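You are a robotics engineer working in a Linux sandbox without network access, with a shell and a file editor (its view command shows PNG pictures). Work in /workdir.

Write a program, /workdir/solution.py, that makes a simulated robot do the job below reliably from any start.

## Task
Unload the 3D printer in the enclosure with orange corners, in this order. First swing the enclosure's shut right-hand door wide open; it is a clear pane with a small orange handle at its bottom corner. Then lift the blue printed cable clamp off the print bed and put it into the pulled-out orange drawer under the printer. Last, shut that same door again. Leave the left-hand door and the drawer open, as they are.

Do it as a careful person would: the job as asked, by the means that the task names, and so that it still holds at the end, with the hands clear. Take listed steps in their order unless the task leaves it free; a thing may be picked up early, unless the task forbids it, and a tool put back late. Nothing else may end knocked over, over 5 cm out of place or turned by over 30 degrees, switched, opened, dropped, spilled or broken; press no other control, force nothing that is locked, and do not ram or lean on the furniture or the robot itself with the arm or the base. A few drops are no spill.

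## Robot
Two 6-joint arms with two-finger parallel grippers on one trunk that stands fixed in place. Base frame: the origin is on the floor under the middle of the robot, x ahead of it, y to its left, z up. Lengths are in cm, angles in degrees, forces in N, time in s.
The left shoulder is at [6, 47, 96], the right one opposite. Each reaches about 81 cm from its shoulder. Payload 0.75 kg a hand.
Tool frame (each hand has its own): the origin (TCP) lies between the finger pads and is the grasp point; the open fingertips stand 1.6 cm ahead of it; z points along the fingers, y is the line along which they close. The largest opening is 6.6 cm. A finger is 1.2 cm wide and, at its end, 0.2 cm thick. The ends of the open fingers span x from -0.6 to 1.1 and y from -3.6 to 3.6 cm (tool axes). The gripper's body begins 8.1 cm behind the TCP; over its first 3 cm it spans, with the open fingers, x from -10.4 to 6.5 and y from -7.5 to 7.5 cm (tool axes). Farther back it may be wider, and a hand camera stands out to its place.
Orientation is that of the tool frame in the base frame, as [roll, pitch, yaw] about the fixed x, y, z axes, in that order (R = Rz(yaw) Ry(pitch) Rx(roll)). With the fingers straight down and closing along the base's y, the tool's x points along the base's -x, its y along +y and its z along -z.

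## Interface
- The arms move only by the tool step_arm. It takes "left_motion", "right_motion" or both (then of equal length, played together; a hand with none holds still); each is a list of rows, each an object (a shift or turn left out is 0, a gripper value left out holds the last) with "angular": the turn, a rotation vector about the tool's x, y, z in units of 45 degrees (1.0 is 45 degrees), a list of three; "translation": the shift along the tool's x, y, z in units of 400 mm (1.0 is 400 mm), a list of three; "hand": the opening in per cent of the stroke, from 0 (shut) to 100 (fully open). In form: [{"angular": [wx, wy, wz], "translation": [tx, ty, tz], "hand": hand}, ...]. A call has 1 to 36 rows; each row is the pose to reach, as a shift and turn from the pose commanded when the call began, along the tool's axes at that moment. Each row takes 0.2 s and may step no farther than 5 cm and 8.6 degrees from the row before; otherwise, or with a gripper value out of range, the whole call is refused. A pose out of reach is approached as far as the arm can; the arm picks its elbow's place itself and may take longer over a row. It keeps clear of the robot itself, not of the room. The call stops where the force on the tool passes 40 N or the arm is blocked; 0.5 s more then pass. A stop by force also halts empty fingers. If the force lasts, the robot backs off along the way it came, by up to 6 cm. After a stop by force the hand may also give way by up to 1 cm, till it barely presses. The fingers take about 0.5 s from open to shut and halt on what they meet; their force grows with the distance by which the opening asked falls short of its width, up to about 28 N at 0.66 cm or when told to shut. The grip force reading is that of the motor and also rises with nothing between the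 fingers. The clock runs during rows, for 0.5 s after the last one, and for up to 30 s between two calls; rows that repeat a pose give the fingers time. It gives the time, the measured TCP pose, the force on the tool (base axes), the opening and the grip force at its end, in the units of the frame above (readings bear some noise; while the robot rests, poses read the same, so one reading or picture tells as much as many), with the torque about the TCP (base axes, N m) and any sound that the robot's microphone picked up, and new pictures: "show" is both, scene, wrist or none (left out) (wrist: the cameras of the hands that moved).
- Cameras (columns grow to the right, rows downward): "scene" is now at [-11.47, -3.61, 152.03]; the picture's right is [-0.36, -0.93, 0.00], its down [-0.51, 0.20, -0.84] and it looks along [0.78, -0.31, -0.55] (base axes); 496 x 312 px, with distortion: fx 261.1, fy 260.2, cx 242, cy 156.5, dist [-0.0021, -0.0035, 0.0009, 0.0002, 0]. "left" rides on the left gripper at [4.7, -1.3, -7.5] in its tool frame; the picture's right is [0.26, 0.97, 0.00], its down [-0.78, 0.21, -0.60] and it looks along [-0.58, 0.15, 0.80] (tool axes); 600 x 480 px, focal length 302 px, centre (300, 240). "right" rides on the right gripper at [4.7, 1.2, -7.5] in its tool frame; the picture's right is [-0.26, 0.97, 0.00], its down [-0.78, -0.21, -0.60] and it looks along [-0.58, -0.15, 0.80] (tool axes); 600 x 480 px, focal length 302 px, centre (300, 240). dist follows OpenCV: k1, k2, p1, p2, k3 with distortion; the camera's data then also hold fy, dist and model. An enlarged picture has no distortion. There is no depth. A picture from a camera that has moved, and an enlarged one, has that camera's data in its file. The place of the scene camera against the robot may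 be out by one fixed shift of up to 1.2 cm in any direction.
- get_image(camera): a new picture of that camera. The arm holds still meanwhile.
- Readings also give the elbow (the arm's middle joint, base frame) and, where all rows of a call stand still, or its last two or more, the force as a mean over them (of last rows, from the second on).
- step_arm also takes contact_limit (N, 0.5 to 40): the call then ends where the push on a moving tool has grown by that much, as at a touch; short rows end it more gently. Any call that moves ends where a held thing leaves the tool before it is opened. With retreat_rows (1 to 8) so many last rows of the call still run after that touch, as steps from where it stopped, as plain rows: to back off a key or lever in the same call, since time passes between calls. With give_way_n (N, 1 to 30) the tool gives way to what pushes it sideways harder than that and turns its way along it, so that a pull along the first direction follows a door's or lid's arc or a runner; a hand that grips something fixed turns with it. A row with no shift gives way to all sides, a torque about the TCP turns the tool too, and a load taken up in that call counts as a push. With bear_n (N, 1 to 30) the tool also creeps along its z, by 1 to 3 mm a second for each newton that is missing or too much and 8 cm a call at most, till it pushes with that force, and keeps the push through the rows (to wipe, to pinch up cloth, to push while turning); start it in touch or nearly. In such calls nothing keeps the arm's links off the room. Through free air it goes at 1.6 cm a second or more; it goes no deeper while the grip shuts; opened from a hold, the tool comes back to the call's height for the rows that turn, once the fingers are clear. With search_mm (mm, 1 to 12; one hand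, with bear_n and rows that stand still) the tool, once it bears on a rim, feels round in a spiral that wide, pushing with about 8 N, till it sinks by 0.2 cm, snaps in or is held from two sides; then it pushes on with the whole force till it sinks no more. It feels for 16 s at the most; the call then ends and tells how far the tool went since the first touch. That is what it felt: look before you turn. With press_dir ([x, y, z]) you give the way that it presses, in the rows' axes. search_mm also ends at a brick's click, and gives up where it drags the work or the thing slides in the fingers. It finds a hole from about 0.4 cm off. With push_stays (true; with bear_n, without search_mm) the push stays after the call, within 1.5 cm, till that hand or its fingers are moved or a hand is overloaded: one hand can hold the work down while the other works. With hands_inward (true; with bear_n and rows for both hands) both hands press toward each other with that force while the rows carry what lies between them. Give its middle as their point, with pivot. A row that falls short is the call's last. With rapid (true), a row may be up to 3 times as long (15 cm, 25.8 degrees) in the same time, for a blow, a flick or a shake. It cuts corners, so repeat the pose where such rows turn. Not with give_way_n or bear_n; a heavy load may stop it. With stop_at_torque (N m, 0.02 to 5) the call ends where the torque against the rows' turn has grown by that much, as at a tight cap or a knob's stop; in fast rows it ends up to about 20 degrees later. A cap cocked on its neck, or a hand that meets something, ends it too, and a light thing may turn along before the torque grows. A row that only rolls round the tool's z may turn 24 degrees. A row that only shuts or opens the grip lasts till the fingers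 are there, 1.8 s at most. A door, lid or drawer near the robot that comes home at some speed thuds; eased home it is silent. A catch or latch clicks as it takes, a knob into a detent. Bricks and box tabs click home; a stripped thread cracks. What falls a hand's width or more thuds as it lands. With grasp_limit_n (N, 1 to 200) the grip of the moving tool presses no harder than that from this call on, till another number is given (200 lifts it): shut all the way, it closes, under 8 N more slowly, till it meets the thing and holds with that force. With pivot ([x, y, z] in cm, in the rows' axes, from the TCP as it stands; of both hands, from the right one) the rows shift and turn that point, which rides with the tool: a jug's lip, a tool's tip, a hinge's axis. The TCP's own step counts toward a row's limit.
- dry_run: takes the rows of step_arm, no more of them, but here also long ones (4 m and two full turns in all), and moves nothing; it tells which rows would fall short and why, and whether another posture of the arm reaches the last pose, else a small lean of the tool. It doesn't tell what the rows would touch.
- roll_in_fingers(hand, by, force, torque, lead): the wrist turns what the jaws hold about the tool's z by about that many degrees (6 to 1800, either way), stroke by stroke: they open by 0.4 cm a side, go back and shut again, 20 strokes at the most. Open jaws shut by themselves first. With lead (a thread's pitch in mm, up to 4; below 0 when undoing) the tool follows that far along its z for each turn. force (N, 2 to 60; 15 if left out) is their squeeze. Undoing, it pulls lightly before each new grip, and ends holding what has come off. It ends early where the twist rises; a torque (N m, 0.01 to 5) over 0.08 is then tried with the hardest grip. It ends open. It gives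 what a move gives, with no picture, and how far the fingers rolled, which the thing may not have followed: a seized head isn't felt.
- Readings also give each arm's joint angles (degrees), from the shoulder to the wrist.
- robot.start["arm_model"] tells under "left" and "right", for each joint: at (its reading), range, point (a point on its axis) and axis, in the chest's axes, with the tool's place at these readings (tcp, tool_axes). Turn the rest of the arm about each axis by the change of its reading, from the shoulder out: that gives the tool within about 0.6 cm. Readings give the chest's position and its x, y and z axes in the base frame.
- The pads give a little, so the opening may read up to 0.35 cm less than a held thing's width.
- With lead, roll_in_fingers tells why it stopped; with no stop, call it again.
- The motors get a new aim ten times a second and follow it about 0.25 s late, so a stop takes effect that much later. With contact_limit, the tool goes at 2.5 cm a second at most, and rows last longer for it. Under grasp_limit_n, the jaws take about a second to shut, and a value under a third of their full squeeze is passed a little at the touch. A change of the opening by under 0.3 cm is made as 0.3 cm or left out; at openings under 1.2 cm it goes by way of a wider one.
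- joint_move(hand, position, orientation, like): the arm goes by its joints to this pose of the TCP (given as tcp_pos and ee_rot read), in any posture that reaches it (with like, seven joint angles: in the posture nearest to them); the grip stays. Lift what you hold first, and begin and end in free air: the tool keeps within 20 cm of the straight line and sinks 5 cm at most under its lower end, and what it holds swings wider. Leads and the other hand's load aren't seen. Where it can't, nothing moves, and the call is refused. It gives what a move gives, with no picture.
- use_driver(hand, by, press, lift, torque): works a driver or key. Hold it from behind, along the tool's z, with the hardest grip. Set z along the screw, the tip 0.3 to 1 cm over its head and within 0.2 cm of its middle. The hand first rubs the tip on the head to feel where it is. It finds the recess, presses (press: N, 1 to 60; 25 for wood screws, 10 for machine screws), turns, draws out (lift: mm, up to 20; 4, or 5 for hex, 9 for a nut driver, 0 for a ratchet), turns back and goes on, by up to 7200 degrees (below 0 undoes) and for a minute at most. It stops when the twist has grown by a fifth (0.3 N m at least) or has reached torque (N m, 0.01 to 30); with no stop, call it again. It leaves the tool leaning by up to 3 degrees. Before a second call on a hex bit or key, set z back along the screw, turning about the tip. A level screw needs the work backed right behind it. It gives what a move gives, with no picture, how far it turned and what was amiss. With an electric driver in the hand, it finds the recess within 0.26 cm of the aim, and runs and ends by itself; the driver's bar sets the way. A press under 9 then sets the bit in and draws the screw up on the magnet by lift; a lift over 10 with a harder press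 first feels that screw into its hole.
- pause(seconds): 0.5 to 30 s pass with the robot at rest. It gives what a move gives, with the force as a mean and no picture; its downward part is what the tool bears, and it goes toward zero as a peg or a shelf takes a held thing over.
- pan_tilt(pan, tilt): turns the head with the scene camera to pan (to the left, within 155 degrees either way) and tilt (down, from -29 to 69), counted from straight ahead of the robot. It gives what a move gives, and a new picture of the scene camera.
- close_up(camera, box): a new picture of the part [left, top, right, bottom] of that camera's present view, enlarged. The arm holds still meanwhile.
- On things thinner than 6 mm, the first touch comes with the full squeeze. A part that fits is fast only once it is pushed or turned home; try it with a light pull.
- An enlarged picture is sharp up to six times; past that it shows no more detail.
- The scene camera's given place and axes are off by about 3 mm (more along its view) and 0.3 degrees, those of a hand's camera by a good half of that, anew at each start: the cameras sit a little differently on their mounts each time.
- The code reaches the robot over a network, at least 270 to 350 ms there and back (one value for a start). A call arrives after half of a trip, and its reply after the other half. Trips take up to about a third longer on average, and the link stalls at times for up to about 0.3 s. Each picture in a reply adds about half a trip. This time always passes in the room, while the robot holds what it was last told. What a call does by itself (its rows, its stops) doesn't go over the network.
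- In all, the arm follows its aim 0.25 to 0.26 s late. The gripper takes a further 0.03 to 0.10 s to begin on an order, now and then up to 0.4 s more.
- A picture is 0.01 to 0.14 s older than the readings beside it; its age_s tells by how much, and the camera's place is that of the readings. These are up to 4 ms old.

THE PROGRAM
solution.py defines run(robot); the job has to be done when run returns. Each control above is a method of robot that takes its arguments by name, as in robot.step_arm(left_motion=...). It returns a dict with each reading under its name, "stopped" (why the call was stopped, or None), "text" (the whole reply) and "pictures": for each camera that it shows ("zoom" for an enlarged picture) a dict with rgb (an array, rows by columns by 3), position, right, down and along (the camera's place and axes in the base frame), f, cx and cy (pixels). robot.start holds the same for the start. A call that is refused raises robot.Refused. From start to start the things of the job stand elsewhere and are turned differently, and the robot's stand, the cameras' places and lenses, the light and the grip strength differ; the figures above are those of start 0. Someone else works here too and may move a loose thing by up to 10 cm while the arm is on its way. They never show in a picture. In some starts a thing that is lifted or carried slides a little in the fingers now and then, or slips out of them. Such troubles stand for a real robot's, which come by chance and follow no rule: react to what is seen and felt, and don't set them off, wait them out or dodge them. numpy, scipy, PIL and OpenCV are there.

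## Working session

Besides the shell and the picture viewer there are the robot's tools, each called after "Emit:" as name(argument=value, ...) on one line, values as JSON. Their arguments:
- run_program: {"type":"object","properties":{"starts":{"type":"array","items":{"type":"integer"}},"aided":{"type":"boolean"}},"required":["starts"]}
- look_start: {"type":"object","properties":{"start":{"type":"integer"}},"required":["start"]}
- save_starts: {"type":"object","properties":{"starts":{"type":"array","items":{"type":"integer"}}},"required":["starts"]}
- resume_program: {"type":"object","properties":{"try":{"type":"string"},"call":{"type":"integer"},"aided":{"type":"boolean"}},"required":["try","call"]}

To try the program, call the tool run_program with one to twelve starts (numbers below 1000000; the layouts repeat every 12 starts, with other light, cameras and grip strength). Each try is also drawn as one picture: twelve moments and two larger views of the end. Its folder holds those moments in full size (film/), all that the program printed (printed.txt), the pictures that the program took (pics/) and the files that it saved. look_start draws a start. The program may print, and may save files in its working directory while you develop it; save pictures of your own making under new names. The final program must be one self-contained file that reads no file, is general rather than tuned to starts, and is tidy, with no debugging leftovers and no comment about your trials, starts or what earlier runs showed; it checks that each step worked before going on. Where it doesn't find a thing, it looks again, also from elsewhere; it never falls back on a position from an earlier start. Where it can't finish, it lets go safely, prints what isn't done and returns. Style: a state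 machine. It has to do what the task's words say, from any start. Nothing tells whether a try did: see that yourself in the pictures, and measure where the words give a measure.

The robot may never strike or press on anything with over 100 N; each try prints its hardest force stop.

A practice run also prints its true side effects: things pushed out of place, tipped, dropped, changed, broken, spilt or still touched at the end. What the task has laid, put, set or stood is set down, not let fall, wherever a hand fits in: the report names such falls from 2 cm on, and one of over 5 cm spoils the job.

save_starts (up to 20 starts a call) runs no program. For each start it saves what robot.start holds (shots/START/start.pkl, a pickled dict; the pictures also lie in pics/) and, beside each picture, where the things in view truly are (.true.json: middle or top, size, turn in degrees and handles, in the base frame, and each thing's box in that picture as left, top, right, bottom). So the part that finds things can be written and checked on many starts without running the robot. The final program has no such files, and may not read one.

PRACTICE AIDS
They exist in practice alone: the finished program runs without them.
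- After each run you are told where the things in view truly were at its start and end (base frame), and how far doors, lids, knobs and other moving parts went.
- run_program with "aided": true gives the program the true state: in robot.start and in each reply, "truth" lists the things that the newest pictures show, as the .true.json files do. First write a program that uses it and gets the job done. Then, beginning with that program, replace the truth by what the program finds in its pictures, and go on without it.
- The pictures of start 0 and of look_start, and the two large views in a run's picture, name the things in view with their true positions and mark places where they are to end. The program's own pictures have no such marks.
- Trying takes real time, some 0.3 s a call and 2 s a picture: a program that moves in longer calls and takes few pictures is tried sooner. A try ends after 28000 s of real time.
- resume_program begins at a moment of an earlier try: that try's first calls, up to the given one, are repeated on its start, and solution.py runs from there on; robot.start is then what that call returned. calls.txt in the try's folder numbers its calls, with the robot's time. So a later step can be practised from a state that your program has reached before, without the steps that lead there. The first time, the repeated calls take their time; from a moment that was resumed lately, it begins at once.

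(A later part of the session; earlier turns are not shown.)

```bash
cd /workdir/dev; cat p6.py dbg.py build.sh
```

```text
# -------------------------------------------------------------------------------------- the job

HANDOVER, WIDE_OPEN = 60.0, 128.0                       # angles of the door
HANDLE_WIDTHS, CLAMP_WIDTHS = (0.35, 2.2), (1.2, 4.4)   # what the gripper reads when it holds them
SQUARE_WIDTHS = (1.2, 2.55)                             # wider, it has the clamp by the corners
MOST_SKEW = 32                                          # more, and a squeeze may shoot it out
TURNING_OPENING = 3.1                                   # turns the clamp without a squeeze


class State(enum.Enum):
    SURVEY = enum.auto()
    CHOOSE_STEP = enum.auto()
    PULL_DOOR = enum.auto()
    WIDEN_DOOR = enum.auto()
    FIND_CLAMP = enum.auto()
    PICK_CLAMP = enum.auto()
    RAKE_CLAMP = enum.auto()
    STOW_CLAMP = enum.auto()
    SWING_BACK = enum.auto()
    PRESS_HOME = enum.auto()
    RECOVER = enum.auto()
    GIVE_UP = enum.auto()
    DONE = enum.auto()


class Job:
    """The state machine. Each state is a method that does its step and gives the next state."""

    MOST_VISITS = {State.SURVEY: 3, State.PULL_DOOR: 5, State.WIDEN_DOOR: 4, State.FIND_CLAMP: 14,
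                   State.PICK_CLAMP: 12, State.RAKE_CLAMP: 4, State.STOW_CLAMP: 6,
                   State.SWING_BACK: 4, State.PRESS_HOME: 5, State.RECOVER: 14}

    def __init__(self, robot):
        self.robot, self.station, self.room = robot, None, None
        self.visits, self.setbacks = collections.Counter(), collections.Counter()
        self.opened = self.stowed = self.holding = False
        self.clamp = self.grasp = self.placement = None

    def step(self, state):
        self.visits[state] += 1
        if self.visits[state] > self.MOST_VISITS.get(state, np.inf):
            return State.GIVE_UP
        for arm in self.station.arms if self.station else []:
            arm.doubt = 0.15 * max(self.setbacks[state] - 1, 0)
        try:
            return getattr(self, state.name.lower())()
        except (Setback, self.robot.Refused) as trouble:
            self.setbacks[state] += 1
            print(f"Setback in {state.name}: {trouble}")
            return State.RECOVER if self.station else State.SURVEY

    def survey(self):
        self.station = Station(self.robot)
        self.room = self.station.room
        return State.CHOOSE_STEP

    def choose_step(self):
        door = self.room.door
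        if self.stowed:
            if door > 0:
                return State.SWING_BACK if door > HANDOVER + 15 else State.PRESS_HOME
            self.station.rest()
            print("Done: the clamp is in the drawer and the door is shut.")
            return State.DONE
        if door < (WIDE_OPEN - 8 if self.visits[State.WIDEN_DOOR] < 2 else 100):
            return State.PULL_DOOR if door < HANDOVER - 15 else State.WIDEN_DOOR
        self.opened = True
        return State.FIND_CLAMP

    # The door

    def approach_door(self, hold, end, opening):
        """Plan a swing, and bring the hand to where it stands off the door."""
        swing = best_swing(self.station.arms, hold, self.room.door, end)
        arm = self.station.employ(swing.arm)
        arm.grip(opening)
        arm.go(arm.reach(*swing.pose(self.room.door, 1.0)))
        return arm, swing

    def swing_door(self, swing, end, pace):
        arm, start = swing.arm, self.room.door
        arc = arm.reach(*swing.pose(np.linspace(start, end, int(abs(end - start) / 3) + 2)[1:]))
        try:
            arm.follow([arm.q, *arc], pace, touching=True)
        finally:
            self.room.door = swing.hold.angle(*arm.pose(arm.q))

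    def leave_door(self, swing):
        swing.arm.grip(swing.hold.opening)
        swing.arm.glide(*swing.pose(self.room.door, 1.0), pace=1.5, within=0.8)

    def pull_door(self):
        """Pinch the handle, draw the door out of its catch and swing it half open."""
        station, room = self.station, self.room
        arm, swing = self.approach_door(PINCH, HANDOVER, 4.0)
        for away, opening in ((0.4, 4.0), (0.0, 2.6)):
            view = station.sight()
            if room.door > 0:
                room.door = refine_door(view, room.door, station.scenery())
            elif not station.sighted:
                raise Setback("the hand's camera does not make out the handle")
            arm.grip(opening)
            arm.glide(*swing.pose(room.door, away), touching=away == 0)
        arm.grip(0)
        if not arm.holds(HANDLE_WIDTHS):
            raise Setback("the fingers have missed the handle")
        if room.door < 3:
            self.undo_catch(arm)
        self.swing_door(swing, HANDOVER, 1.2)
        if not arm.holds(HANDLE_WIDTHS):
            raise Setback("the handle has slipped out of the fingers")
        self.leave_door(swing)
        station.measure_door()
        return State.CHOOSE_STEP

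    def undo_catch(self, arm):
        """Pull harder and harder until the door gives."""
        start = PINCH.angle(*arm.pose(arm.q))
        for force in np.arange(6, 36, 2.5):
            arm.bear(arm.q, -force)
            gained = PINCH.angle(*arm.pose(arm.q)) - start
            if gained > 2.6:
                self.room.door += gained
                return
        raise Setback("the door's catch does not give")

    def lead_door(self, end):
        """Take the pane's free edge loosely between the fingers and walk it round."""
        arm, swing = self.approach_door(CAGE, end, FULL_OPENING)
        arm.glide(*swing.pose(self.room.door), pace=1.5, within=0.8)
        arm.grip(2.8)
        self.swing_door(swing, end, 2.0)
        self.leave_door(swing)

    def widen_door(self):
        self.lead_door(WIDE_OPEN)
        self.station.rest()
        self.station.measure_door()
        return State.CHOOSE_STEP

    def swing_back(self):
        self.lead_door(HANDOVER - 5)
        self.station.measure_door()
        return State.CHOOSE_STEP

    def press_home(self):
        """Push the door to with the fingertips, then press harder and harder until it clicks."""
        arm, swing = self.approach_door(PUSH, 0.0, 0.0)
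        arm.glide(*swing.pose(self.room.door, 0.3), pace=1.5, within=0.8)
        if self.room.door > 10:
            self.swing_door(swing, 8.0, 2.0)
        clicks, home = arm.clicks, arm.reach(*swing.pose(0.0))
        self.swing_door(swing, 1.0, 0.5)
        for force in range(4, 35, 3):
            if arm.clicks > clicks:
                break
            arm.bear(home, force)
        self.room.door = 0.0
        self.leave_door(swing)
        self.station.rest()
        self.station.measure_door()
        return State.CHOOSE_STEP

    # The clamp

    def find_clamp(self):
        self.room.clamp_balls = NO_BALLS
        self.station.rest()
        self.clamp = self.station.find_clamp()
        self.stowed = self.clamp[2] < DRAWER_FLOOR_Z + 2
        if self.stowed:
            return State.CHOOSE_STEP
        self.room.clamp_balls = clamp_balls(self.clamp)
        self.station.measure_drawer()
        return State.PICK_CLAMP

    def spot_clamp(self):
        """Correct the clamp's pose by the camera of the hand that is close to it."""
        view = self.station.sight()
        seen = refine_clamp(view, self.clamp, (0.6, 0.6, 0.6, 0.1, 0.1, 3), search=True)
        if clamp_overlap(view, seen) < 0.33 or np.linalg.norm((seen - self.clamp)[:3]) > 1.8:
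            raise Setback("the clamp is no longer where it was")
        self.clamp = seen

    def pick_clamp(self):
        """Take the clamp and lift it. One that lies askew is only turned, to be taken afresh."""
        grasp = best_plan(Grasp(arm, self.clamp) for arm in self.station.arms)
        if not np.isfinite(grasp.score):
            return State.RAKE_CLAMP
        self.grasp, self.placement = grasp, Placement(grasp)
        arm = self.station.employ(grasp.arm)
        arm.grip(grasp.opening)
        arm.go(arm.reach(*grasp.pose(self.clamp, 1.0)))
        for away in (0.45, 0.0):
            self.spot_clamp()
            arm.glide(*grasp.pose(self.clamp, away), within=0.5, touching=away == 0)
        choosy = self.visits[State.PICK_CLAMP] < 8
        arm.grip(TURNING_OPENING if choosy and abs(grasp.skew) > MOST_SKEW else 0)
        if arm.holds(SQUARE_WIDTHS if choosy else CLAMP_WIDTHS):
            self.holding, arm.load, self.room.clamp_balls = True, grasp.load(), NO_BALLS
        elif arm.width > CLAMP_WIDTHS[0]:
            arm.grip(grasp.opening)
        else:
            raise Setback("the fingers have missed the clamp")
        arm.glide(*grasp.pose(self.clamp, 1.0), within=0.8)
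        return State.STOW_CLAMP if self.holding else State.FIND_CLAMP

    def rake_clamp(self):
        """Draw a clamp that lies too far in for any grasp closer, along the bed."""
        rake = best_plan(Rake(arm, self.clamp) for arm in self.station.arms)
        if not np.isfinite(rake.score):
            raise Setback("neither hand can get at the clamp")
        arm = self.station.employ(rake.arm)
        arm.grip(0)
        arm.go(arm.reach(*rake.pose(self.clamp, 0, 2.5)))
        self.spot_clamp()
        arm.glide(*rake.pose(self.clamp, 0, 1.2))
        for drawn in (0, 1):
            arm.glide(*rake.pose(self.clamp, drawn, -2.0), pace=0.7, touching=True)
        arm.glide(*rake.pose(self.clamp, 1, 3.0), within=0.8)
        return State.FIND_CLAMP

    def check_grip(self):
        if not self.station.arm.holds(CLAMP_WIDTHS):
            raise Setback("the clamp has slipped out of the fingers")

    def stow_clamp(self):
        """Carry the clamp over the drawer, lower it on to the floor and let go."""
        arm, placement = self.station.arm, self.placement
        self.check_grip()
        arm.go(arm.reach(*placement.pose(1, 6.5)))
        self.check_grip()
        self.station.sight()
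        arm.glide(*placement.pose(1, 6.5), within=0.5)
        arm.glide(*placement.pose(1, 1.0), touching=True)
        self.check_grip()
        arc = [arm.reach(*placement.pose(tilted)) for tilted in np.linspace(1, 0, 5)]
        arm.follow([arm.q, *arc], 0.6, touching=True)
        self.let_go(arm.width + 0.8)
        arm.glide(*placement.pose(0, 6.5), within=0.8)
        return State.FIND_CLAMP

    def let_go(self, opening):
        self.station.arm.grip(opening)
        self.holding, self.station.arm.load = False, NO_BALLS

    # Trouble

    def back_off(self):
        """Open the fingers a little and draw them back out of whatever they are at."""
        arm = self.station.arm
        self.let_go(min(max(arm.opening, arm.width + 1.5), FULL_OPENING))
        if arm.clearance(arm.q[None], arm.opening)[0] < 1.5:
            tcp, rot = arm.pose(arm.q)
            arm.glide(tcp - 4 * rot[:, 2] + UP, rot, touching=True)

    def recover(self):
        if self.holding and self.station.arm.holds(CLAMP_WIDTHS):
            return State.STOW_CLAMP
        self.back_off()
        self.station.measure_door()
        if self.station.rest():
            self.station.measure_door()
        return State.CHOOSE_STEP

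    def give_up(self):
        """Set down what is held, take the hand clear and say what is left undone."""
        if self.station:
            for action in (self.put_back, self.back_off, self.station.rest):
                with contextlib.suppress(Setback, self.robot.Refused):
                    action()
        steps = (("opening the door wide", self.opened), ("stowing the clamp", self.stowed),
                 ("shutting the door", False))
        print("Not done:", ", ".join(step for step, done in steps if not done))
        return State.DONE

    def put_back(self):
        if self.holding:
            arm = self.station.arm
            arm.go(arm.reach(*self.grasp.pose(self.clamp, 1.0)))
            arm.glide(*self.grasp.pose(self.clamp), touching=True)


def run(robot):
    job, state = Job(robot), State.SURVEY
    while state is not State.DONE:
        state = job.step(state)


# ---- dev only: everything goes to log.txt / log.pkl
import pickle, time, builtins, traceback
np.set_printoptions(precision=2, suppress=True, linewidth=200)
LOG = {'moves': [], 'views': [], 'lines': []}
TRUTH = {}
NOW = {'t': 0, 'room': None}
def log(*a): LOG['lines'].append(f"{NOW['t']:5.0f} " + ' '.join(str(x) for x in a))
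def print(*a): log('PRINT', *a); builtins.print(f"{NOW['t']:.0f}", *a)
def truth():
    r, o = NOW['room'], ''
    if 'blue cable clamp' in TRUTH and r is not None:
        c = TRUTH['blue cable clamp']; piv = np.array(TRUTH['orange enclosure right door']['pivot'])
        o += f" TRUE clamp {np.array(c['centre']) - piv} yaw {c['yaw'] + 90:.0f} tilt {c['tilt']} door {TRUTH['orange enclosure right door']['now']}"
    return o
SEEN = {}
def changes():
    o = ''
    for name, t in TRUTH.items():
        if name in ('orange enclosure right door', 'blue cable clamp'): continue
        now = np.array(t['now'] if 'now' in t else t['centre'], float)
        if name in SEEN and np.abs(now - SEEN[name]).max() > (0.03 if 'now' in t else .15): o += f' MOVED {name} {SEEN[name]} -> {now}'; SEEN[name] = now
        SEEN.setdefault(name, now)
    return o
def keep(view, tag, solids=(), scenery=(), **more):
    LOG['views'].append(dict(tag=tag, jpg=cv2.imencode('.jpg', view.rgb[:, :, ::-1], [1, 95])[1], eye=view.eye, axes=view.axes, focal=view.focal, centre=view.centre, covers=[s.points for s in view.covers],
                             outline=outline(view, solids, scenery, 3)[1] if len(solids) else np.zeros((0, 2)), t=NOW['t'], **more))
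    return len(LOG['views']) - 1
class Spy:
    def __init__(s, r): s.r, s.start, s.Refused = r, r.start, r.Refused; s.take(r.start)
    def take(s, reply):
        NOW['t'] = reply.get('t', NOW['t'])
        for t in reply.get('truth', []) or []: TRUTH[t['name']] = t
        snd = [l for l in reply.get('text', '').split('\n') if 'sound' in l.lower() or 'click' in l or 'thud' in l]
        if snd: log('SOUND', snd, {k: v for k, v in reply.items() if 'sound' in k or 'hear' in k})
        if reply.get('stopped'): log('STOP', reply['stopped'])
        return reply
    def __getattr__(s, name): return lambda **k: s.take(getattr(s.r, name)(**k))
def wrap(owner, name, after):
    old = getattr(owner, name) if not isinstance(owner, dict) else owner[name]
    def new(*a, **k):
        t = time.process_time(); r = old(*a, **k); NOW['cpu'] = round(time.process_time() - t, 1); after(r, *a, **k); return r
    if isinstance(owner, dict): owner[name] = new
    else: setattr(owner, name, new)
_drive = Arm.drive
def drive(self, path, pace, touching=False, push=None):
    q0 = self.reading; NOW['room'] = self.room
    try: _drive(self, path, pace, touching, push)
    finally:
        LOG['moves'].append(dict(hand=self.hand, q0=q0, q=self.reading, cmd=inverse(*self.command), rising=self.rising.copy(), goal=path[-1] - self.offsets, touching=touching, F=self.force, t=self.reply['t'], stopped=self.reply['stopped'], path=path[::4], offsets=self.offsets))
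        p, R = self.pose(self.q); g = self.pose(path[-1])[0]
        log(f"  {self.hand[0]} p={p} miss={p - g} e={self.q[2]:.0f} up={self.rising[1]} trim={self.trim} F={self.force.round(0)} w={self.width} {'T' if touching else ''}{'' if push is None else round(float(np.linalg.norm(push)), 1)}" + changes())
Arm.drive = drive
wrap(Arm, 'grip', lambda r, s, o: log('  grip', round(o, 1), '->', s.width, changes()))
wrap(Fit, '__init__', lambda r, s, view, solids, pivot, spread, scenery=(), search=True: log('  fit', keep(view.moved(*s.inverse()), 'fit', solids, scenery), s.motion, s.support, round(s.share, 2)))
wrap(globals(), 'best_setting', lambda r, view, model, settings, scenery, slack=4: log('  setting', keep(view, 'set', model(r) if r is not None else [], scenery), r if r is None else round(r, 2)))
wrap(globals(), 'clamp_sightings', lambda r, view, room: log('  sightings', keep(view, 'search'), r))
wrap(globals(), 'refine_clamp', lambda r, view, pose, spread, search: log('  clamp', pose, '->', r, 'overlap %.2f -> %.2f' % (clamp_overlap(view, pose), clamp_overlap(view, r)), truth()))
wrap(globals(), 'route', lambda r, arm, a, b, o: log('  route', len(r), 'len %.0f' % travel(np.array(r[1:]), np.array(r[:-1])).sum(), 'gap %.1f' % arm.clearance(densify(r), o).min(), 'cpu', NOW['cpu']))
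wrap(globals(), 'best_swing', lambda r, *a: log('  swing', r.arm.hand, r.settings.tolist(), round(r.score, 2), 'cpu', NOW['cpu']))
wrap(Calibration, 'add', lambda r, s, arm, view, fit: log('  calib' + ('' if r else ' REJECTED'), 'site', s.room.site, 'off', arm.offsets, 'mount', arm.mount, 'chi', round(float((s.misses(s.values) ** 2).sum()), 1)))
wrap(Station, 'measure_door', lambda r, s: log('  door', round(s.room.door, 1), truth()))
wrap(Grasp, '__init__', lambda r, s, arm, clamp: log('  grasp', arm.hand, 'score %.1f skew %d dip %d' % (s.score, s.skew, s.dip)))
wrap(Placement, '__init__', lambda r, s, *a: log('  place', s.spot, 'dip %d tilt %d' % (s.dip, s.tilt), 'cpu', NOW['cpu']))
_step = Job.step
def step(self, state):
    if state is not State.CHOOSE_STEP: log('==', state.name, truth())
    return _step(self, state)
Job.step = step
_run = run
def run(robot):
    try: _run(Spy(robot))
    except BaseException:
        log(traceback.format_exc()); raise
    finally:
        pickle.dump(LOG, open('log.pkl', 'wb')); open('log.txt', 'w').write('\n'.join(LOG['lines']) + '\n')
wrap(Rake, '__init__', lambda r, s, arm, clamp: log('  rake', arm.hand, 'score %.1f end %.1f' % (s.score, s.end), s.goal, s.rot[:, 2]))
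#!/bin/bash
cd /workdir/dev; cat $(ls p[1-9].py) > sol.py; cat sol.py "$@" > ../solution.py
```

```bash
cd /workdir/dev; cat p2.py
```

```text
# -------------------------------------------------------------------------------------- seeing

PLAIN, ORANGE, TEAL, BLUE, HIDDEN = range(5)


class Solid:
    """A convex part of a model, with the colour it shows."""

    def __init__(self, points, colour):
        self.points, self.colour = np.array(points, float), colour
        hull = ConvexHull(self.points)
        self.facets = hull.equations
        self.planes = np.unique(np.round(hull.equations, 5), axis=0)
        self.edges = np.array([(corner[k - 1], corner[k - 2], i, j)
                               for i, corner in enumerate(hull.simplices)
                               for k, j in enumerate(hull.neighbors[i]) if i < j])

    def moved(self, rot, shift):
        other = copy.copy(self)
        other.points = self.points @ rot.T + shift
        other.facets, other.planes = (
            np.c_[p[:, :3] @ rot.T, p[:, 3] - p[:, :3] @ rot.T @ shift]
            for p in (self.facets, self.planes))
        return other

    def rim(self, eye):
        """The ends of the edges that make its silhouette from the eye."""
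        front = self.facets[:, :3] @ eye + self.facets[:, 3] > 0
        return self.points[self.edges[front[self.edges[:, 2]] != front[self.edges[:, 3]], :2]]

    def depth(self, eye, rays):
        slope = rays @ self.planes[:, :3].T
        slope[np.abs(slope) < 1e-9] = 1e-9
        t = -(self.planes[:, :3] @ eye + self.planes[:, 3]) / slope
        enter, leave = np.where(slope < 0, t, 0).max(1), np.where(slope > 0, t, 1e9).min(1)
        return np.where(enter < leave, enter, np.inf)


def block(colour, *box):
    return Solid(corners(*box), colour)


def moved(solids, rot=np.eye(3), shift=np.zeros(3)):
    return [solid.moved(rot, shift) for solid in solids]


def knob(colour, foot, radius, height):
    """A round control on the printer's sloping panel."""
    ring = turn(2, np.arange(0, 360, 30)) @ vec(radius, 0, 0)
    return Solid(np.r_[ring, ring + vec(0, 0, height)] @ turn(1, -45).T + foot, colour)


def drawer_solids(front, y0, y1):
    lip = [(x, y, z) for x, inset in ((front, 0), (front - 2, 1.25))
           for y in (y0 + inset, y1 - inset) for z in (-10.1, -10.0)]
    return [block(ORANGE, front, front + 22, y0, y1, -10.05, -5.58), Solid(lip, ORANGE)]


LANDMARKS = [
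    Solid([(s + lift, y, s - 0.23) for s in (1.78, 5.48) for y in (6.92, 12.88)
           for lift in (0, 0.02)], TEAL),                       # the printer's name plate
    knob(TEAL, vec(3.7, 28.0, 3.5), 1.03, 1.22),                # dial
    knob(ORANGE, vec(2.81, 15.8, 2.69), 0.77, 0.3),             # stop key
    *drawer_solids(0.25, 21.9, 38.34),                          # shut drawer
    block(ORANGE, 0.54, 5.6, -5.4, 0.0, -7.42, -4.88),          # corner pieces
    block(ORANGE, 0.54, 5.6, 44.2, 49.6, -7.42, -4.88),
    block(ORANGE, 0.54, 5.6, -5.4, 0.0, 0.0, 1.65),
    block(PLAIN, 0.49, 55.6, -5.4, 49.6, -4.88, -0.02),         # table top
    block(PLAIN, 0.7, 5.5, -5.3, -0.1, -40.0, 43.0),            # posts
    block(PLAIN, 0.7, 5.5, 44.3, 49.5, -40.0, -5.0),
    block(PLAIN, 4.8, 29.0, 6.9, 32.0, 6.3, BED_Z)]             # print bed
DRAWER = drawer_solids(0.0, 4.0, 20.58)                         # with its front at x = 0
DOOR = [
    block(ORANGE, -0.47, 0.24, 18.59, 21.79, 0.39, 1.76),       # the handle's block and tab
    Solid([(x, y, z) for x, y in ((-0.47, 18.96), (-0.47, 21.73), (-2.87, 20.54), (-2.87, 21.73))
           for z in (0.43, 1.05)], ORANGE),
    block(ORANGE, -0.54, 0.24, -0.41, 5.02, 0.34, 2.32)]        # lower hinge
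LEFT_DOOR = [Solid(solid.points * vec(1, -1, 1), solid.colour) for solid in DOOR]
CLAMP = [  # along x, standing on z = 0: its waist, its two ends and their four posts
    block(BLUE, -1.8, 1.8, -0.87, 0.87, 0.0, 1.1),
    *(Solid([(end * x, side * y, z) for x, y in ((1.6, 1.24), (3.25, 1.24), (3.47, 0.55))
             for side in (-1, 1) for z in (0.0, 1.1)], BLUE) for end in (-1, 1)),
    *(block(BLUE, x - 0.76, x + 0.76, y - 0.3, y + 0.3, 0.0, 1.83)
      for x in (-2.5, 2.5) for y in (-0.88, 0.88))]
FINGERS = [Solid([(x, side * y, z) for z, xs, ys in ((1.75, (-0.7, 1.2), (-0.15, 0.5)),
                                                     (-7.0, (-2.2, 2.3), (-0.15, 5.0)))
                  for x in xs for y in ys], HIDDEN) for side in (-1, 1)]


def door_at(angle):
    return moved(DOOR, turn(2, angle))


def left_door_at(angle):
    return moved(LEFT_DOOR, turn(2, -angle), LEFT_HINGE)


def drawer_at(front):
    return moved(DRAWER, shift=vec(front, 0, 0))


def clamp_at(pose):
    """The clamp at this x, y, height of its foot and direction of its length."""
    return moved(CLAMP, turn(2, pose[3]), pose[:3])


def colour_layers(rgb):
    """How strongly each pixel shows each colour, and how surely it has it (from 0 to 1).

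    Bright light washes orange out, and makes the dark things round it glow.
    """
    r, g, b = cv2.GaussianBlur(rgb.astype(np.float32), (0, 0), 0.8).transpose(2, 0, 1)
    orange = r - 1.3 * g - 0.2 * b + np.clip(2.5 * (r - 200), 0, 130)
    tint = np.array([0 * r, orange, (g + b) / 2 - 1.25 * r, b - 0.9 * g - r / 2])
    brightness = np.maximum(np.maximum(r, g), b)
    glare = 0.7 * cv2.dilate(r * (orange > 40), np.ones((21, 21)))
    washed_out = np.minimum((r - 235) / 12, (r - b - 45) / 25)
    purity = tint / (brightness + 20)
    purity[ORANGE] = (orange - 7) / (np.maximum(brightness, glare) + 20)
    mask = (purity - 0.1) / 0.15
    mask[ORANGE] = np.maximum(mask[ORANGE], washed_out)
    return tint, np.clip(mask, 0, 1)


class View:
    """A picture with its camera's pose, and what in it hides the scene."""

    def __init__(self, picture):
        self.focal = vec(picture["f"], picture.get("fy", picture["f"]))
        self.centre = vec(picture["cx"], picture["cy"])
        self.eye = np.array(picture["position"], float)
        axes = np.c_[picture["right"], picture["down"], picture["along"]]
        self.axes = Rotation.from_matrix(axes).as_matrix()
        self.covers = []
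        self.rgb = np.ascontiguousarray(picture["rgb"])
        self.size = vec(*self.rgb.shape[1::-1])
        if picture.get("dist") is not None:
            lens = np.diag([*self.focal, 1.0])
            lens[:2, 2] = self.centre
            self.rgb = cv2.undistort(self.rgb, lens, np.array(picture["dist"], float))
        self.tint, self.mask = colour_layers(self.rgb)

    def moved(self, rot, shift):
        other = copy.copy(self)
        other.eye, other.axes = rot @ self.eye + shift, rot @ self.axes
        other.covers = moved(self.covers, rot, shift)
        return other

    def project(self, points):
        local = (points - self.eye) @ self.axes
        return local[..., :2] / np.maximum(local[..., 2:], 1e-3) * self.focal + self.centre

    def inside(self, pixels, border=3):
        return ((pixels > border) & (pixels < self.size - 1 - border)).all(-1)

    def rays(self, pixels):
        return np.c_[(pixels - self.centre) / self.focal, np.ones(len(pixels))] @ self.axes.T

    def on_level(self, pixels, z):
        rays = self.rays(pixels)
        return self.eye + rays * (z - self.eye[2]) / rays[:, 2:]

    def cast(self, solids, pixels):
        """Which solid each pixel shows (len(solids) for none), its colour and its depth."""
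        rays = self.rays(pixels)
        depth = np.array([s.depth(self.eye, rays) for s in solids] + [np.full(len(rays), 1e6)])
        which = depth.argmin(0)
        return which, np.array([s.colour for s in solids] + [PLAIN])[which], depth.min(0)

    @staticmethod
    def sample(layers, colours, pixels):
        layer = np.broadcast_to(colours, pixels.shape[:-1])
        return map_coordinates(layers, [layer, pixels[..., 1], pixels[..., 0]], order=1)


def outline(view, solids, scenery=(), spacing=6):
    """Points on the visible colour boundaries that the solids should show.

    Gives the points, their pixels, the outward normals and the colours inside and outside.
    """
    owner, points, along = [np.zeros(0, int)], [np.zeros((0, 3))], [np.zeros((0, 3))]
    for k, solid in enumerate(solids):
        for ends in solid.rim(view.eye):
            count = int(min(80, np.linalg.norm(np.diff(view.project(ends), axis=0)) / spacing)) + 1
            points.append(ends[0] + np.outer((np.arange(count) + 0.5) / count, ends[1] - ends[0]))
            along.append(np.tile(ends[1] - ends[0], (count, 1)))
            owner.append(np.full(count, k))
    owner, points, along = (np.concatenate(a) for a in (owner, points, along))
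    keep = ((points - view.eye) @ view.axes[:, 2] > 2) & view.inside(view.project(points))
    owner, points, along = owner[keep], points[keep], along[keep]
    pixels = view.project(points)
    normals = (view.project(points + 1e-4 * along) - pixels)[:, ::-1] * vec(1, -1)
    middles = np.array([solid.points.mean(0) for solid in solids])[owner]
    inward = view.project(points + 1e-3 * (middles - points)) - pixels
    normals *= (-np.sign((inward * normals).sum(1))
                / (np.linalg.norm(normals, axis=1) + 1e-12))[:, None]
    everything = [*solids, *scenery, *view.covers]
    (_, deep, _), (shown, inner, _), (_, outer, _), (_, far, _) = (
        view.cast(everything, pixels + offset * normals) for offset in (-2.5, -0.3, 0.3, 2.5))
    keep = (shown == owner) & (deep == inner) & (far == outer) & (outer != inner)
    keep &= outer != HIDDEN
    return points[keep], pixels[keep], normals[keep], inner[keep], outer[keep]


def contrast(view, layers, boundary, offsets):
    """How much more of the inner colour than of the outer shows along the boundary's normals."""
    _, pixels, normals, inner, outer = boundary
    probes = pixels[:, None] + normals[:, None] * offsets[:, None]
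    return view.sample(layers, inner[:, None], probes) - view.sample(layers, outer[:, None], probes)


def nearest_edges(view, boundary, reach):
    """How far along each normal the picture has its edge, and whether it has one."""
    offsets = np.arange(-reach - 3, reach + 3.1, 0.5)
    tint, mask = (contrast(view, layers, boundary, offsets) for layers in (view.tint, view.mask))
    drop, offsets = tint[:, 4:-8] - tint[:, 8:-4], offsets[6:-6]
    score = np.where(mask[:, :-12] - mask[:, 12:] > 0.5, np.maximum(drop, 0), 0)
    score = score * np.exp(-0.5 * (offsets / reach) ** 2)
    peak = score.max(1)
    near = np.abs(offsets - offsets[score.argmax(1)][:, None]) <= 1.5
    weight = score * near * (score > 0.6 * peak[:, None])
    return weight @ offsets / (weight.sum(1) + 1e-9), peak > 3


def agreement(view, solids, scenery=(), slack=3.0):
    """How many of the solids' boundary points the picture bears out, and how many there are."""
    boundary = outline(view, solids, scenery, spacing=3)
    sides = contrast(view, view.mask, boundary, vec(-slack, slack))
    return (sides[:, 0] - sides[:, 1]).sum(), len(sides)


def picture_shift(view, solids, reach=80, cell=4):
    """The shift in pixels that best lays the solids' colours on the picture's."""
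    width, height = (view.size // cell).astype(int)
    pad = reach // cell
    rows, columns = grid(range(-pad, height + pad), range(-pad, width + pad))
    pixels = (np.c_[columns, rows] + 0.5) * cell - 0.5
    expected, covered = (view.cast(some, pixels)[1].reshape(height + 2 * pad, -1)
                         for some in (solids, view.covers))
    score = 0
    for colour in {solid.colour for solid in solids} - {PLAIN}:
        pattern = (expected == colour).astype(np.float32)
        pattern -= cv2.GaussianBlur(pattern, (0, 0), 5)
        seen = cv2.resize(view.mask[colour, :height * cell, :width * cell], (width, height),
                          interpolation=cv2.INTER_AREA) * (covered[pad:-pad, pad:-pad] != HIDDEN)
        score = score + cv2.matchTemplate(pattern, seen.astype(np.float32), cv2.TM_CCORR)
    row, column = np.unravel_index(score.argmax(), score.shape)
    return (pad - vec(column, row)) * cell


class Fit:
    """The small motion about a pivot that lays a model's outline on a picture.

    spread gives the expected size of the motion: three shifts, then three turns.
    """

    def __init__(self, view, solids, pivot, spread, scenery=(), search=True):
        self.pivot, self.motion = pivot, np.zeros(6)
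        prior = np.diag(1 / np.array(spread, float) ** 2)
        self.information, self.support, self.share = prior, 0, 0.0
        points = outline(view, solids, scenery)[0]
        if len(points) < 10:
            return
        if search:
            slopes = self.slopes(view, points)[1].reshape(-1, 6)
            shift, weight = np.tile(picture_shift(view, solids), len(points)), 0.04 / len(points)
            self.motion = np.linalg.solve(weight * slopes.T @ slopes + prior,
                                          weight * slopes.T @ shift)
        for reach in (20, 20, 14, 14, 9, 9, 6, 4, 3)[0 if search else 2:]:
            rot, shift = self.transform()
            boundary = outline(view, moved(solids, rot, shift), scenery)
            offsets, found = nearest_edges(view, boundary, reach)
            points, pixels, normals = (a[found] for a in boundary[:3])
            points, edges = (points - shift) @ rot, pixels + normals * offsets[found, None]
            scale = max(reach / 4, 1.0)
            for _ in range(4):
                pixels, slopes = self.slopes(view, points)
                miss = ((edges - pixels) * normals).sum(1)
                slopes = np.einsum("ij,ijk->ik", normals, slopes)
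                weight = 1 / (1 + (miss / scale) ** 2) ** 2 / (8 * scale ** 2)
                self.information = slopes.T * weight @ slopes + prior
                self.motion = self.motion + np.linalg.solve(
                    self.information, slopes.T @ (weight * miss) - prior @ self.motion)
        self.support = int((np.abs(miss) < 1.5).sum())
        self.share = self.support / max(len(found), 1)

    def transform(self, motion=None):
        motion = self.motion if motion is None else motion
        rot = from_rotvec(motion[3:])
        return rot, self.pivot - rot @ self.pivot + motion[:3]

    def inverse(self):
        rot, shift = self.transform()
        return rot.T, -rot.T @ shift

    def slopes(self, view, points):
        def pixels(motion):
            rot, shift = self.transform(motion)
            return view.project(points @ rot.T + shift)
        now = pixels(self.motion)
        return now, np.stack([(pixels(self.motion + 1e-3 * d) - now) / 1e-3 for d in np.eye(6)], -1)


def search_enclosure(view):
    """The enclosure's rough x, y, z and yaw in the base frame, from a whole scene picture."""
    marks = [  # colour, weight, box
        (TEAL, 2.0, (2.3, 2.3, 7.5, 12.3, 2.1, 2.1)), (TEAL, 1.0, (3.2, 3.2, 28, 28, 4.0, 4.0)),
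        (ORANGE, 1.0, (-1.5, -0.3, 20, 21.3, 1.0, 1.0)), (ORANGE, 1.0, (0, 0, -4, 4, 1.0, 1.0)),
        (ORANGE, 1.5, (0.2, 0.2, 23, 37, -9, -6.5)), (ORANGE, 1.5, (-6, -3, 5, 19.5, -6, -6)),
        (ORANGE, 1.0, (0.5, 0.5, -4.5, -1, -6.5, -6)), (ORANGE, -2.0, (0.5, 0.5, 0, 16, -4, -2)),
        (ORANGE, -1.5, (0.5, 0.5, 24, 40, -4, -1)), (ORANGE, -1.0, (-9, -6, 24, 36, -9, -9))]
    layers = np.array([cv2.GaussianBlur(layer, (0, 0), 1.2) for layer in view.mask])
    x, y = grid(np.arange(25, 85, 0.8), np.arange(-70, 45, 0.8))
    places, best = np.c_[x, y, np.full(len(x), TABLE_HEIGHT)], (-np.inf, None)
    for yaw in range(-30, 31, 3):
        score = 0
        for colour, weight, box in marks:
            points = np.unique(np.r_[corners(*box), [corners(*box).mean(0)]], axis=0)
            pixels = view.project(places[:, None] + points @ turn(2, yaw).T)
            score = score + weight * view.sample(layers, colour, pixels).mean(1)
        if score.max() > best[0]:
            best = score.max(), vec(*places[score.argmax()], yaw)
    return best[1]


def best_setting(view, model, settings, scenery, slack=4.0):
    """The setting of a moving part that the picture bears out best; None if there is none."""
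    scores = np.array([agreement(view, model(value), scenery, slack) for value in settings])
    top = scores[:, 0].argmax()
    if scores[top, 0] < max(8, 0.4 * scores[top, 1]):
        return None
    near = slice(max(top - 2, 0), top + 3)
    weight = np.maximum(scores[near, 0] - 0.8 * scores[top, 0], 0)
    return float(weight @ settings[near] / weight.sum())


def refine_door(view, angle, scenery):
    """The door's angle, from a picture and an estimate that is good to a few degrees."""
    fit = Fit(view, door_at(angle), np.zeros(3), (0.05, 0.05, 0.1, 0.02, 0.02, 3), scenery, False)
    return angle + fit.motion[5] if fit.support >= 15 and fit.share > 0.5 else angle


def clamp_sightings(view, room):
    """Where the picture shows blue things of the clamp's size: their feet, the largest first."""
    blue = cv2.morphologyEx((view.mask[BLUE] > 0.5).astype(np.uint8), cv2.MORPH_CLOSE,
                            np.ones((5, 5)))
    _, _, stats, middles = cv2.connectedComponentsWithStats(blue)
    supports = [(BED_Z, 3.5, 30, 6, 33), (DRAWER_FLOOR_Z, room.drawer_front, 3, *DRAWER_Y),
                (0.0, 0, 45, -2, 46)]
    found = []
    for area, middle in zip(stats[1:, cv2.CC_STAT_AREA], middles[1:]):
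        for level, x0, x1, y0, y1 in supports:
            x, y, z = point = view.on_level(middle[None], level + 0.9)[0]
            depth = (point - view.eye) @ view.axes[:, 2]
            size = area * depth ** 2 / view.focal.prod()
            if depth > 0 and x0 < x < x1 and y0 < y < y1:
                if 2 < size < 30:
                    found.append((size, x, y, level))
                break
    return [vec(*foot) for _, *foot in sorted(found, reverse=True)]


def clamp_overlap(view, pose):
    """How well the clamp at this pose covers the blue round it in the picture, from 0 to 1."""
    drawn, covered = np.zeros((2, *view.mask.shape[1:]), np.uint8)
    for layer, solids in ((drawn, clamp_at(pose)), (covered, view.covers)):
        for solid in solids:
            pixels = np.clip(view.project(solid.points), -3000, 3000)
            cv2.fillConvexPoly(layer, cv2.convexHull(np.round(pixels).astype(np.int32)), 1)
    reach = int(np.sqrt(drawn.sum()) / 4) * 2 + 1
    counted = cv2.dilate(drawn, np.ones((reach, reach))) * (1 - covered)
    blue = view.mask[BLUE] * counted
    return (blue * drawn).sum() / (np.maximum(blue, drawn * counted).sum() + 50)


def clamp_pose(view, foot):
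    """The pose of the clamp that the picture shows at about this place."""
    pose = max((vec(*foot, yaw) for yaw in range(0, 180, 10)), key=lambda p: clamp_overlap(view, p))
    return refine_clamp(view, pose, (0.7, 0.7, 0.05, 0.1, 0.1, 8), search=False)


def refine_clamp(view, pose, spread, search):
    return pose + Fit(view, clamp_at(pose), pose[:3], spread, search=search).motion[[0, 1, 2, 5]]


def drawer_contents(view, front):
    """Balls round what lies in the drawer: round things that rest on their thickest part."""
    rows, columns = grid(range(int(view.size[1])), range(int(view.size[0])))
    pixels = np.c_[columns, rows]
    x, y, _ = view.on_level(pixels, -5.6).T
    inside = (x > front + 0.5) & (y > DRAWER_Y[0] + 0.5) & (y < DRAWER_Y[1] - 0.5)
    inside &= view.on_level(pixels, -4.9)[:, 0] < 0.2
    scale = np.linalg.norm(view.eye - vec(front / 2, 12, DRAWER_FLOOR_Z)) / view.focal.mean()
    orange = view.tint[ORANGE]
    floor = cv2.morphologyEx(orange, cv2.MORPH_CLOSE, np.ones((int(1.5 / scale),) * 2))
    foreign = (view.mask[ORANGE] < 0.3) | (orange < 0.45 * floor)
    foreign = (foreign & inside.reshape(foreign.shape)).astype(np.uint8)
    thickness = cv2.distanceTransform(foreign, cv2.DIST_L2, 5)
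    things = cv2.connectedComponents(cv2.dilate(foreign, np.ones((9, 9))))[1]
    heights, balls = {}, []
    while thickness.max() * scale > 0.12 and len(balls) < 60:
        row, column = np.unravel_index(thickness.argmax(), thickness.shape)
        radius = thickness[row, column] * scale
        level = DRAWER_FLOOR_Z + heights.setdefault(things[row, column], radius)
        balls.append([*view.on_level(vec(column, row)[None], level)[0], radius])
        cv2.circle(thickness, (int(column), int(row)), int((radius + 0.6) / scale), 0, -1)
    return np.array(balls).reshape(-1, 4)
```

```bash
cd /workdir/runs; grep -n -B14 -A6 "no free way" 034_start272/log.txt 034_start275/log.txt | cut -c1-230
```

```text
034_start272/log.txt-52-  113   r p=[-24.06 -22.19  19.51] miss=[-0.02  0.04  0.2 ] e=115 up=1 trim=[ 0.13 -0.04 -0.18] F=[ -6.   2. -11.] w=6.61 
034_start272/log.txt-53-  113   setting 12 129.13
034_start272/log.txt-54-  113   fit 13 [ 0.   -0.    0.01  0.    0.    0.58] 29 0.57
034_start272/log.txt-55-  113   door 129.7  TRUE clamp [14.3 24.1  7.5] yaw 148 tilt 0 door 129.8
034_start272/log.txt-56-  113 == FIND_CLAMP  TRUE clamp [14.3 24.1  7.5] yaw 148 tilt 0 door 129.8
034_start272/log.txt-57-  113   sightings 14 [array([14.04, 24.37,  6.5 ])]
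034_start272/log.txt-58-  113   fit 15 [ 0.3  -0.17  0.   -0.   -0.   -1.56] 84 0.67
034_start272/log.txt-59-  113   clamp [ 14.04  24.37   6.5  150.  ] -> [ 14.34  24.2    6.5  148.44] overlap 0.84 -> 0.91  TRUE clamp [14.3 24.1  7.5] yaw 148 tilt 0 door 129.8
034_start272/log.txt-60-  113   setting 16 -12.87
034_start272/log.txt-61-  113 == PICK_CLAMP  TRUE clamp [14.3 24.1  7.5] yaw 148 tilt 0 door 129.8
034_start272/log.txt-62-  113   grasp left score -inf skew -48 dip 20
034_start272/log.txt-63-  113   grasp right score -0.1 skew 48 dip 40
034_start272/log.txt-64-  113   place [ -6.37  12.    -9.9  -72.  ] dip 56 tilt 16 cpu 3.0
034_start272/log.txt-65-  113   grip 6.6 -> 6.61 
034_start272/log.txt:66:  113 PRINT Setback in PICK_CLAMP: there is no free way for the arm
034_start272/log.txt-67-  113 == RECOVER  TRUE clamp [14.3 24.1  7.5] yaw 148 tilt 0 door 129.8
034_start272/log.txt-68-  113   grip 6.6 -> 6.61 
034_start272/log.txt-69-  113   setting 17 129.12
034_start272/log.txt-70-  113   fit 18 [ 0.   -0.    0.01  0.    0.    0.58] 29 0.57
034_start272/log.txt-71-  113   door 129.7  TRUE clamp [14.3 24.1  7.5] yaw 148 tilt 0 door 129.8
034_start272/log.txt-72-  113 == FIND_CLAMP  TRUE clamp [14.3 24.1  7.5] yaw 148 tilt 0 door 129.8
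--
034_start275/log.txt-53-  116   r p=[-24.03 -22.24  19.75] miss=[-0.09  0.07 -0.04] e=115 up=1 trim=[0.18 0.03 0.03] F=[ -5.   3. -11.] w=6.59 
034_start275/log.txt-54-  116   setting 13 129.51
034_start275/log.txt-55-  116   fit 14 [ 0.   -0.    0.01 -0.    0.    0.67] 28 0.58
034_start275/log.txt-56-  116   door 130.2  TRUE clamp [14.3 21.8  7.5] yaw 0 tilt 0 door 130.0
034_start275/log.txt-57-  116 == FIND_CLAMP  TRUE clamp [14.3 21.8  7.5] yaw 0 tilt 0 door 130.0
034_start275/log.txt-58-  116   sightings 15 [array([13.83, 21.88,  6.5 ])]
034_start275/log.txt-59-  116   fit 16 [ 0.48  0.06  0.   -0.    0.    0.42] 46 0.41
034_start275/log.txt-60-  116   clamp [13.83 21.88  6.5   0.  ] -> [14.3  21.94  6.5   0.42] overlap 0.77 -> 0.83  TRUE clamp [14.3 21.8  7.5] yaw 0 tilt 0 door 130.0
034_start275/log.txt-61-  116   setting 17 -12.85
034_start275/log.txt-62-  116 == PICK_CLAMP  TRUE clamp [14.3 21.8  7.5] yaw 0 tilt 0 door 130.0
034_start275/log.txt-63-  116   grasp left score -inf skew -48 dip 20
034_start275/log.txt-64-  116   grasp right score 1.3 skew 4 dip 42
034_start275/log.txt-65-  116   place [ -6.35  12.    -9.9  -72.  ] dip 56 tilt 14 cpu 2.8
034_start275/log.txt-66-  124   grip 5.3 -> 5.29 
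034_start275/log.txt:67:  124 PRINT Setback in PICK_CLAMP: there is no free way for the arm
034_start275/log.txt-68-  124 == RECOVER  TRUE clamp [14.3 21.8  7.5] yaw 0 tilt 0 door 130.0
034_start275/log.txt-69-  131   grip 6.6 -> 6.59 
034_start275/log.txt-70-  131   setting 18 129.5
034_start275/log.txt-71-  131   fit 19 [ 0.   -0.    0.01 -0.    0.    0.67] 28 0.58
034_start275/log.txt-72-  131   door 130.2  TRUE clamp [14.3 21.8  7.5] yaw 0 tilt 0 door 130.0
034_start275/log.txt-73-  131 == FIND_CLAMP  TRUE clamp [14.3 21.8  7.5] yaw 0 tilt 0 door 130.0
034_start275/log.txt-74-  131   sightings 20 [array([13.84, 21.88,  6.5 ])]
034_start275/log.txt-75-  131   fit 21 [ 0.47  0.06  0.   -0.    0.    0.43] 46 0.41
034_start275/log.txt-76-  131   clamp [13.84 21.88  6.5   0.  ] -> [14.3  21.94  6.5   0.43] overlap 0.77 -> 0.83  TRUE clamp [14.3 21.8  7.5] yaw 0 tilt 0 door 130.0
034_start275/log.txt-77-  131   setting 22 -12.85
034_start275/log.txt-78-  131 == PICK_CLAMP  TRUE clamp [14.3 21.8  7.5] yaw 0 tilt 0 door 130.0
034_start275/log.txt-79-  131   grasp left score -inf skew -48 dip 20
034_start275/log.txt-80-  131   grasp right score 1.3 skew 4 dip 42
034_start275/log.txt-81-  131   place [ -6.35  12.    -9.9  -72.  ] dip 56 tilt 14 cpu 3.4
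034_start275/log.txt-82-  140   grip 5.3 -> 5.29 
034_start275/log.txt:83:  140 PRINT Setback in PICK_CLAMP: there is no free way for the arm
034_start275/log.txt-84-  140 == RECOVER  TRUE clamp [14.3 21.8  7.5] yaw 0 tilt 0 door 130.0
034_start275/log.txt-85-  147   grip 6.6 -> 6.59 
034_start275/log.txt-86-  147   setting 23 129.51
034_start275/log.txt-87-  147   fit 24 [ 0.   -0.    0.01 -0.    0.    0.66] 28 0.58
034_start275/log.txt-88-  147   door 130.2  TRUE clamp [14.3 21.8  7.5] yaw 0 tilt 0 door 130.0
034_start275/log.txt-89-  147 == FIND_CLAMP  TRUE clamp [14.3 21.8  7.5] yaw 0 tilt 0 door 130.0
```

```bash
cd /workdir/runs; grep -n -B4 -A3 "STOP" 034_start273/log.txt | cut -c1-230
```

```text
101-  149   fit 27 [0. 0. 0. 0. 0. 0.] 0 0.0
102-  149   fit 28 [0. 0. 0. 0. 0. 0.] 0 0.0
103-  149   fit 29 [-0.24  0.2   0.03 -0.   -0.    0.31] 51 0.66
104-  149   clamp [21.12 12.93  6.5   7.91] -> [20.87 13.13  6.53  8.23] overlap 0.72 -> 0.80  TRUE clamp [20.8 13.   7.5] yaw 10 tilt 0 door 128.8
105:  152 STOP stopped in row 7 (left hand): the force on the tool passed its limit at 40 N (the readings are from after the stop); the commanded pose is now the measured one
106-  152   l p=[17.74 12.61 12.2 ] miss=[-0.08 -0.08  1.47] e=32 up=0 trim=[0. 0. 0.] F=[-19.  13. -11.] w=5.0 
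107:  154 STOP stopped in row 4 (left hand): the force on the tool passed its limit at 40 N (the readings are from after the stop); the commanded pose is now the measured one
108-  154   l p=[17.66 12.41 11.85] miss=[-0.15 -0.29  1.11] e=34 up=0 trim=[0. 0. 0.] F=[-23.  15. -12.] w=5.0 
109:  155 STOP stopped in row 5 (left hand): the force on the tool passed its limit at 40 N (the readings are from after the stop); the commanded pose is now the measured one
110-  155   l p=[17.8  12.74 11.06] miss=[-0.02  0.05  0.33] e=36 up=0 trim=[0. 0. 0.] F=[-24.  17. -11.] w=5.0 
111-  157   l p=[17.81 12.46  9.93] miss=[-0.01 -0.23 -0.8 ] e=38 up=0 trim=[-0.02  0.19  0.78] F=[ 31. -23.   9.] w=5.0 
112-  158   l p=[17.7  12.58 10.3 ] miss=[-0.12 -0.11 -0.44] e=38 up=0 trim=[0.04 0.2  1.17] F=[ 6. -5. -4.] w=5.0 
```

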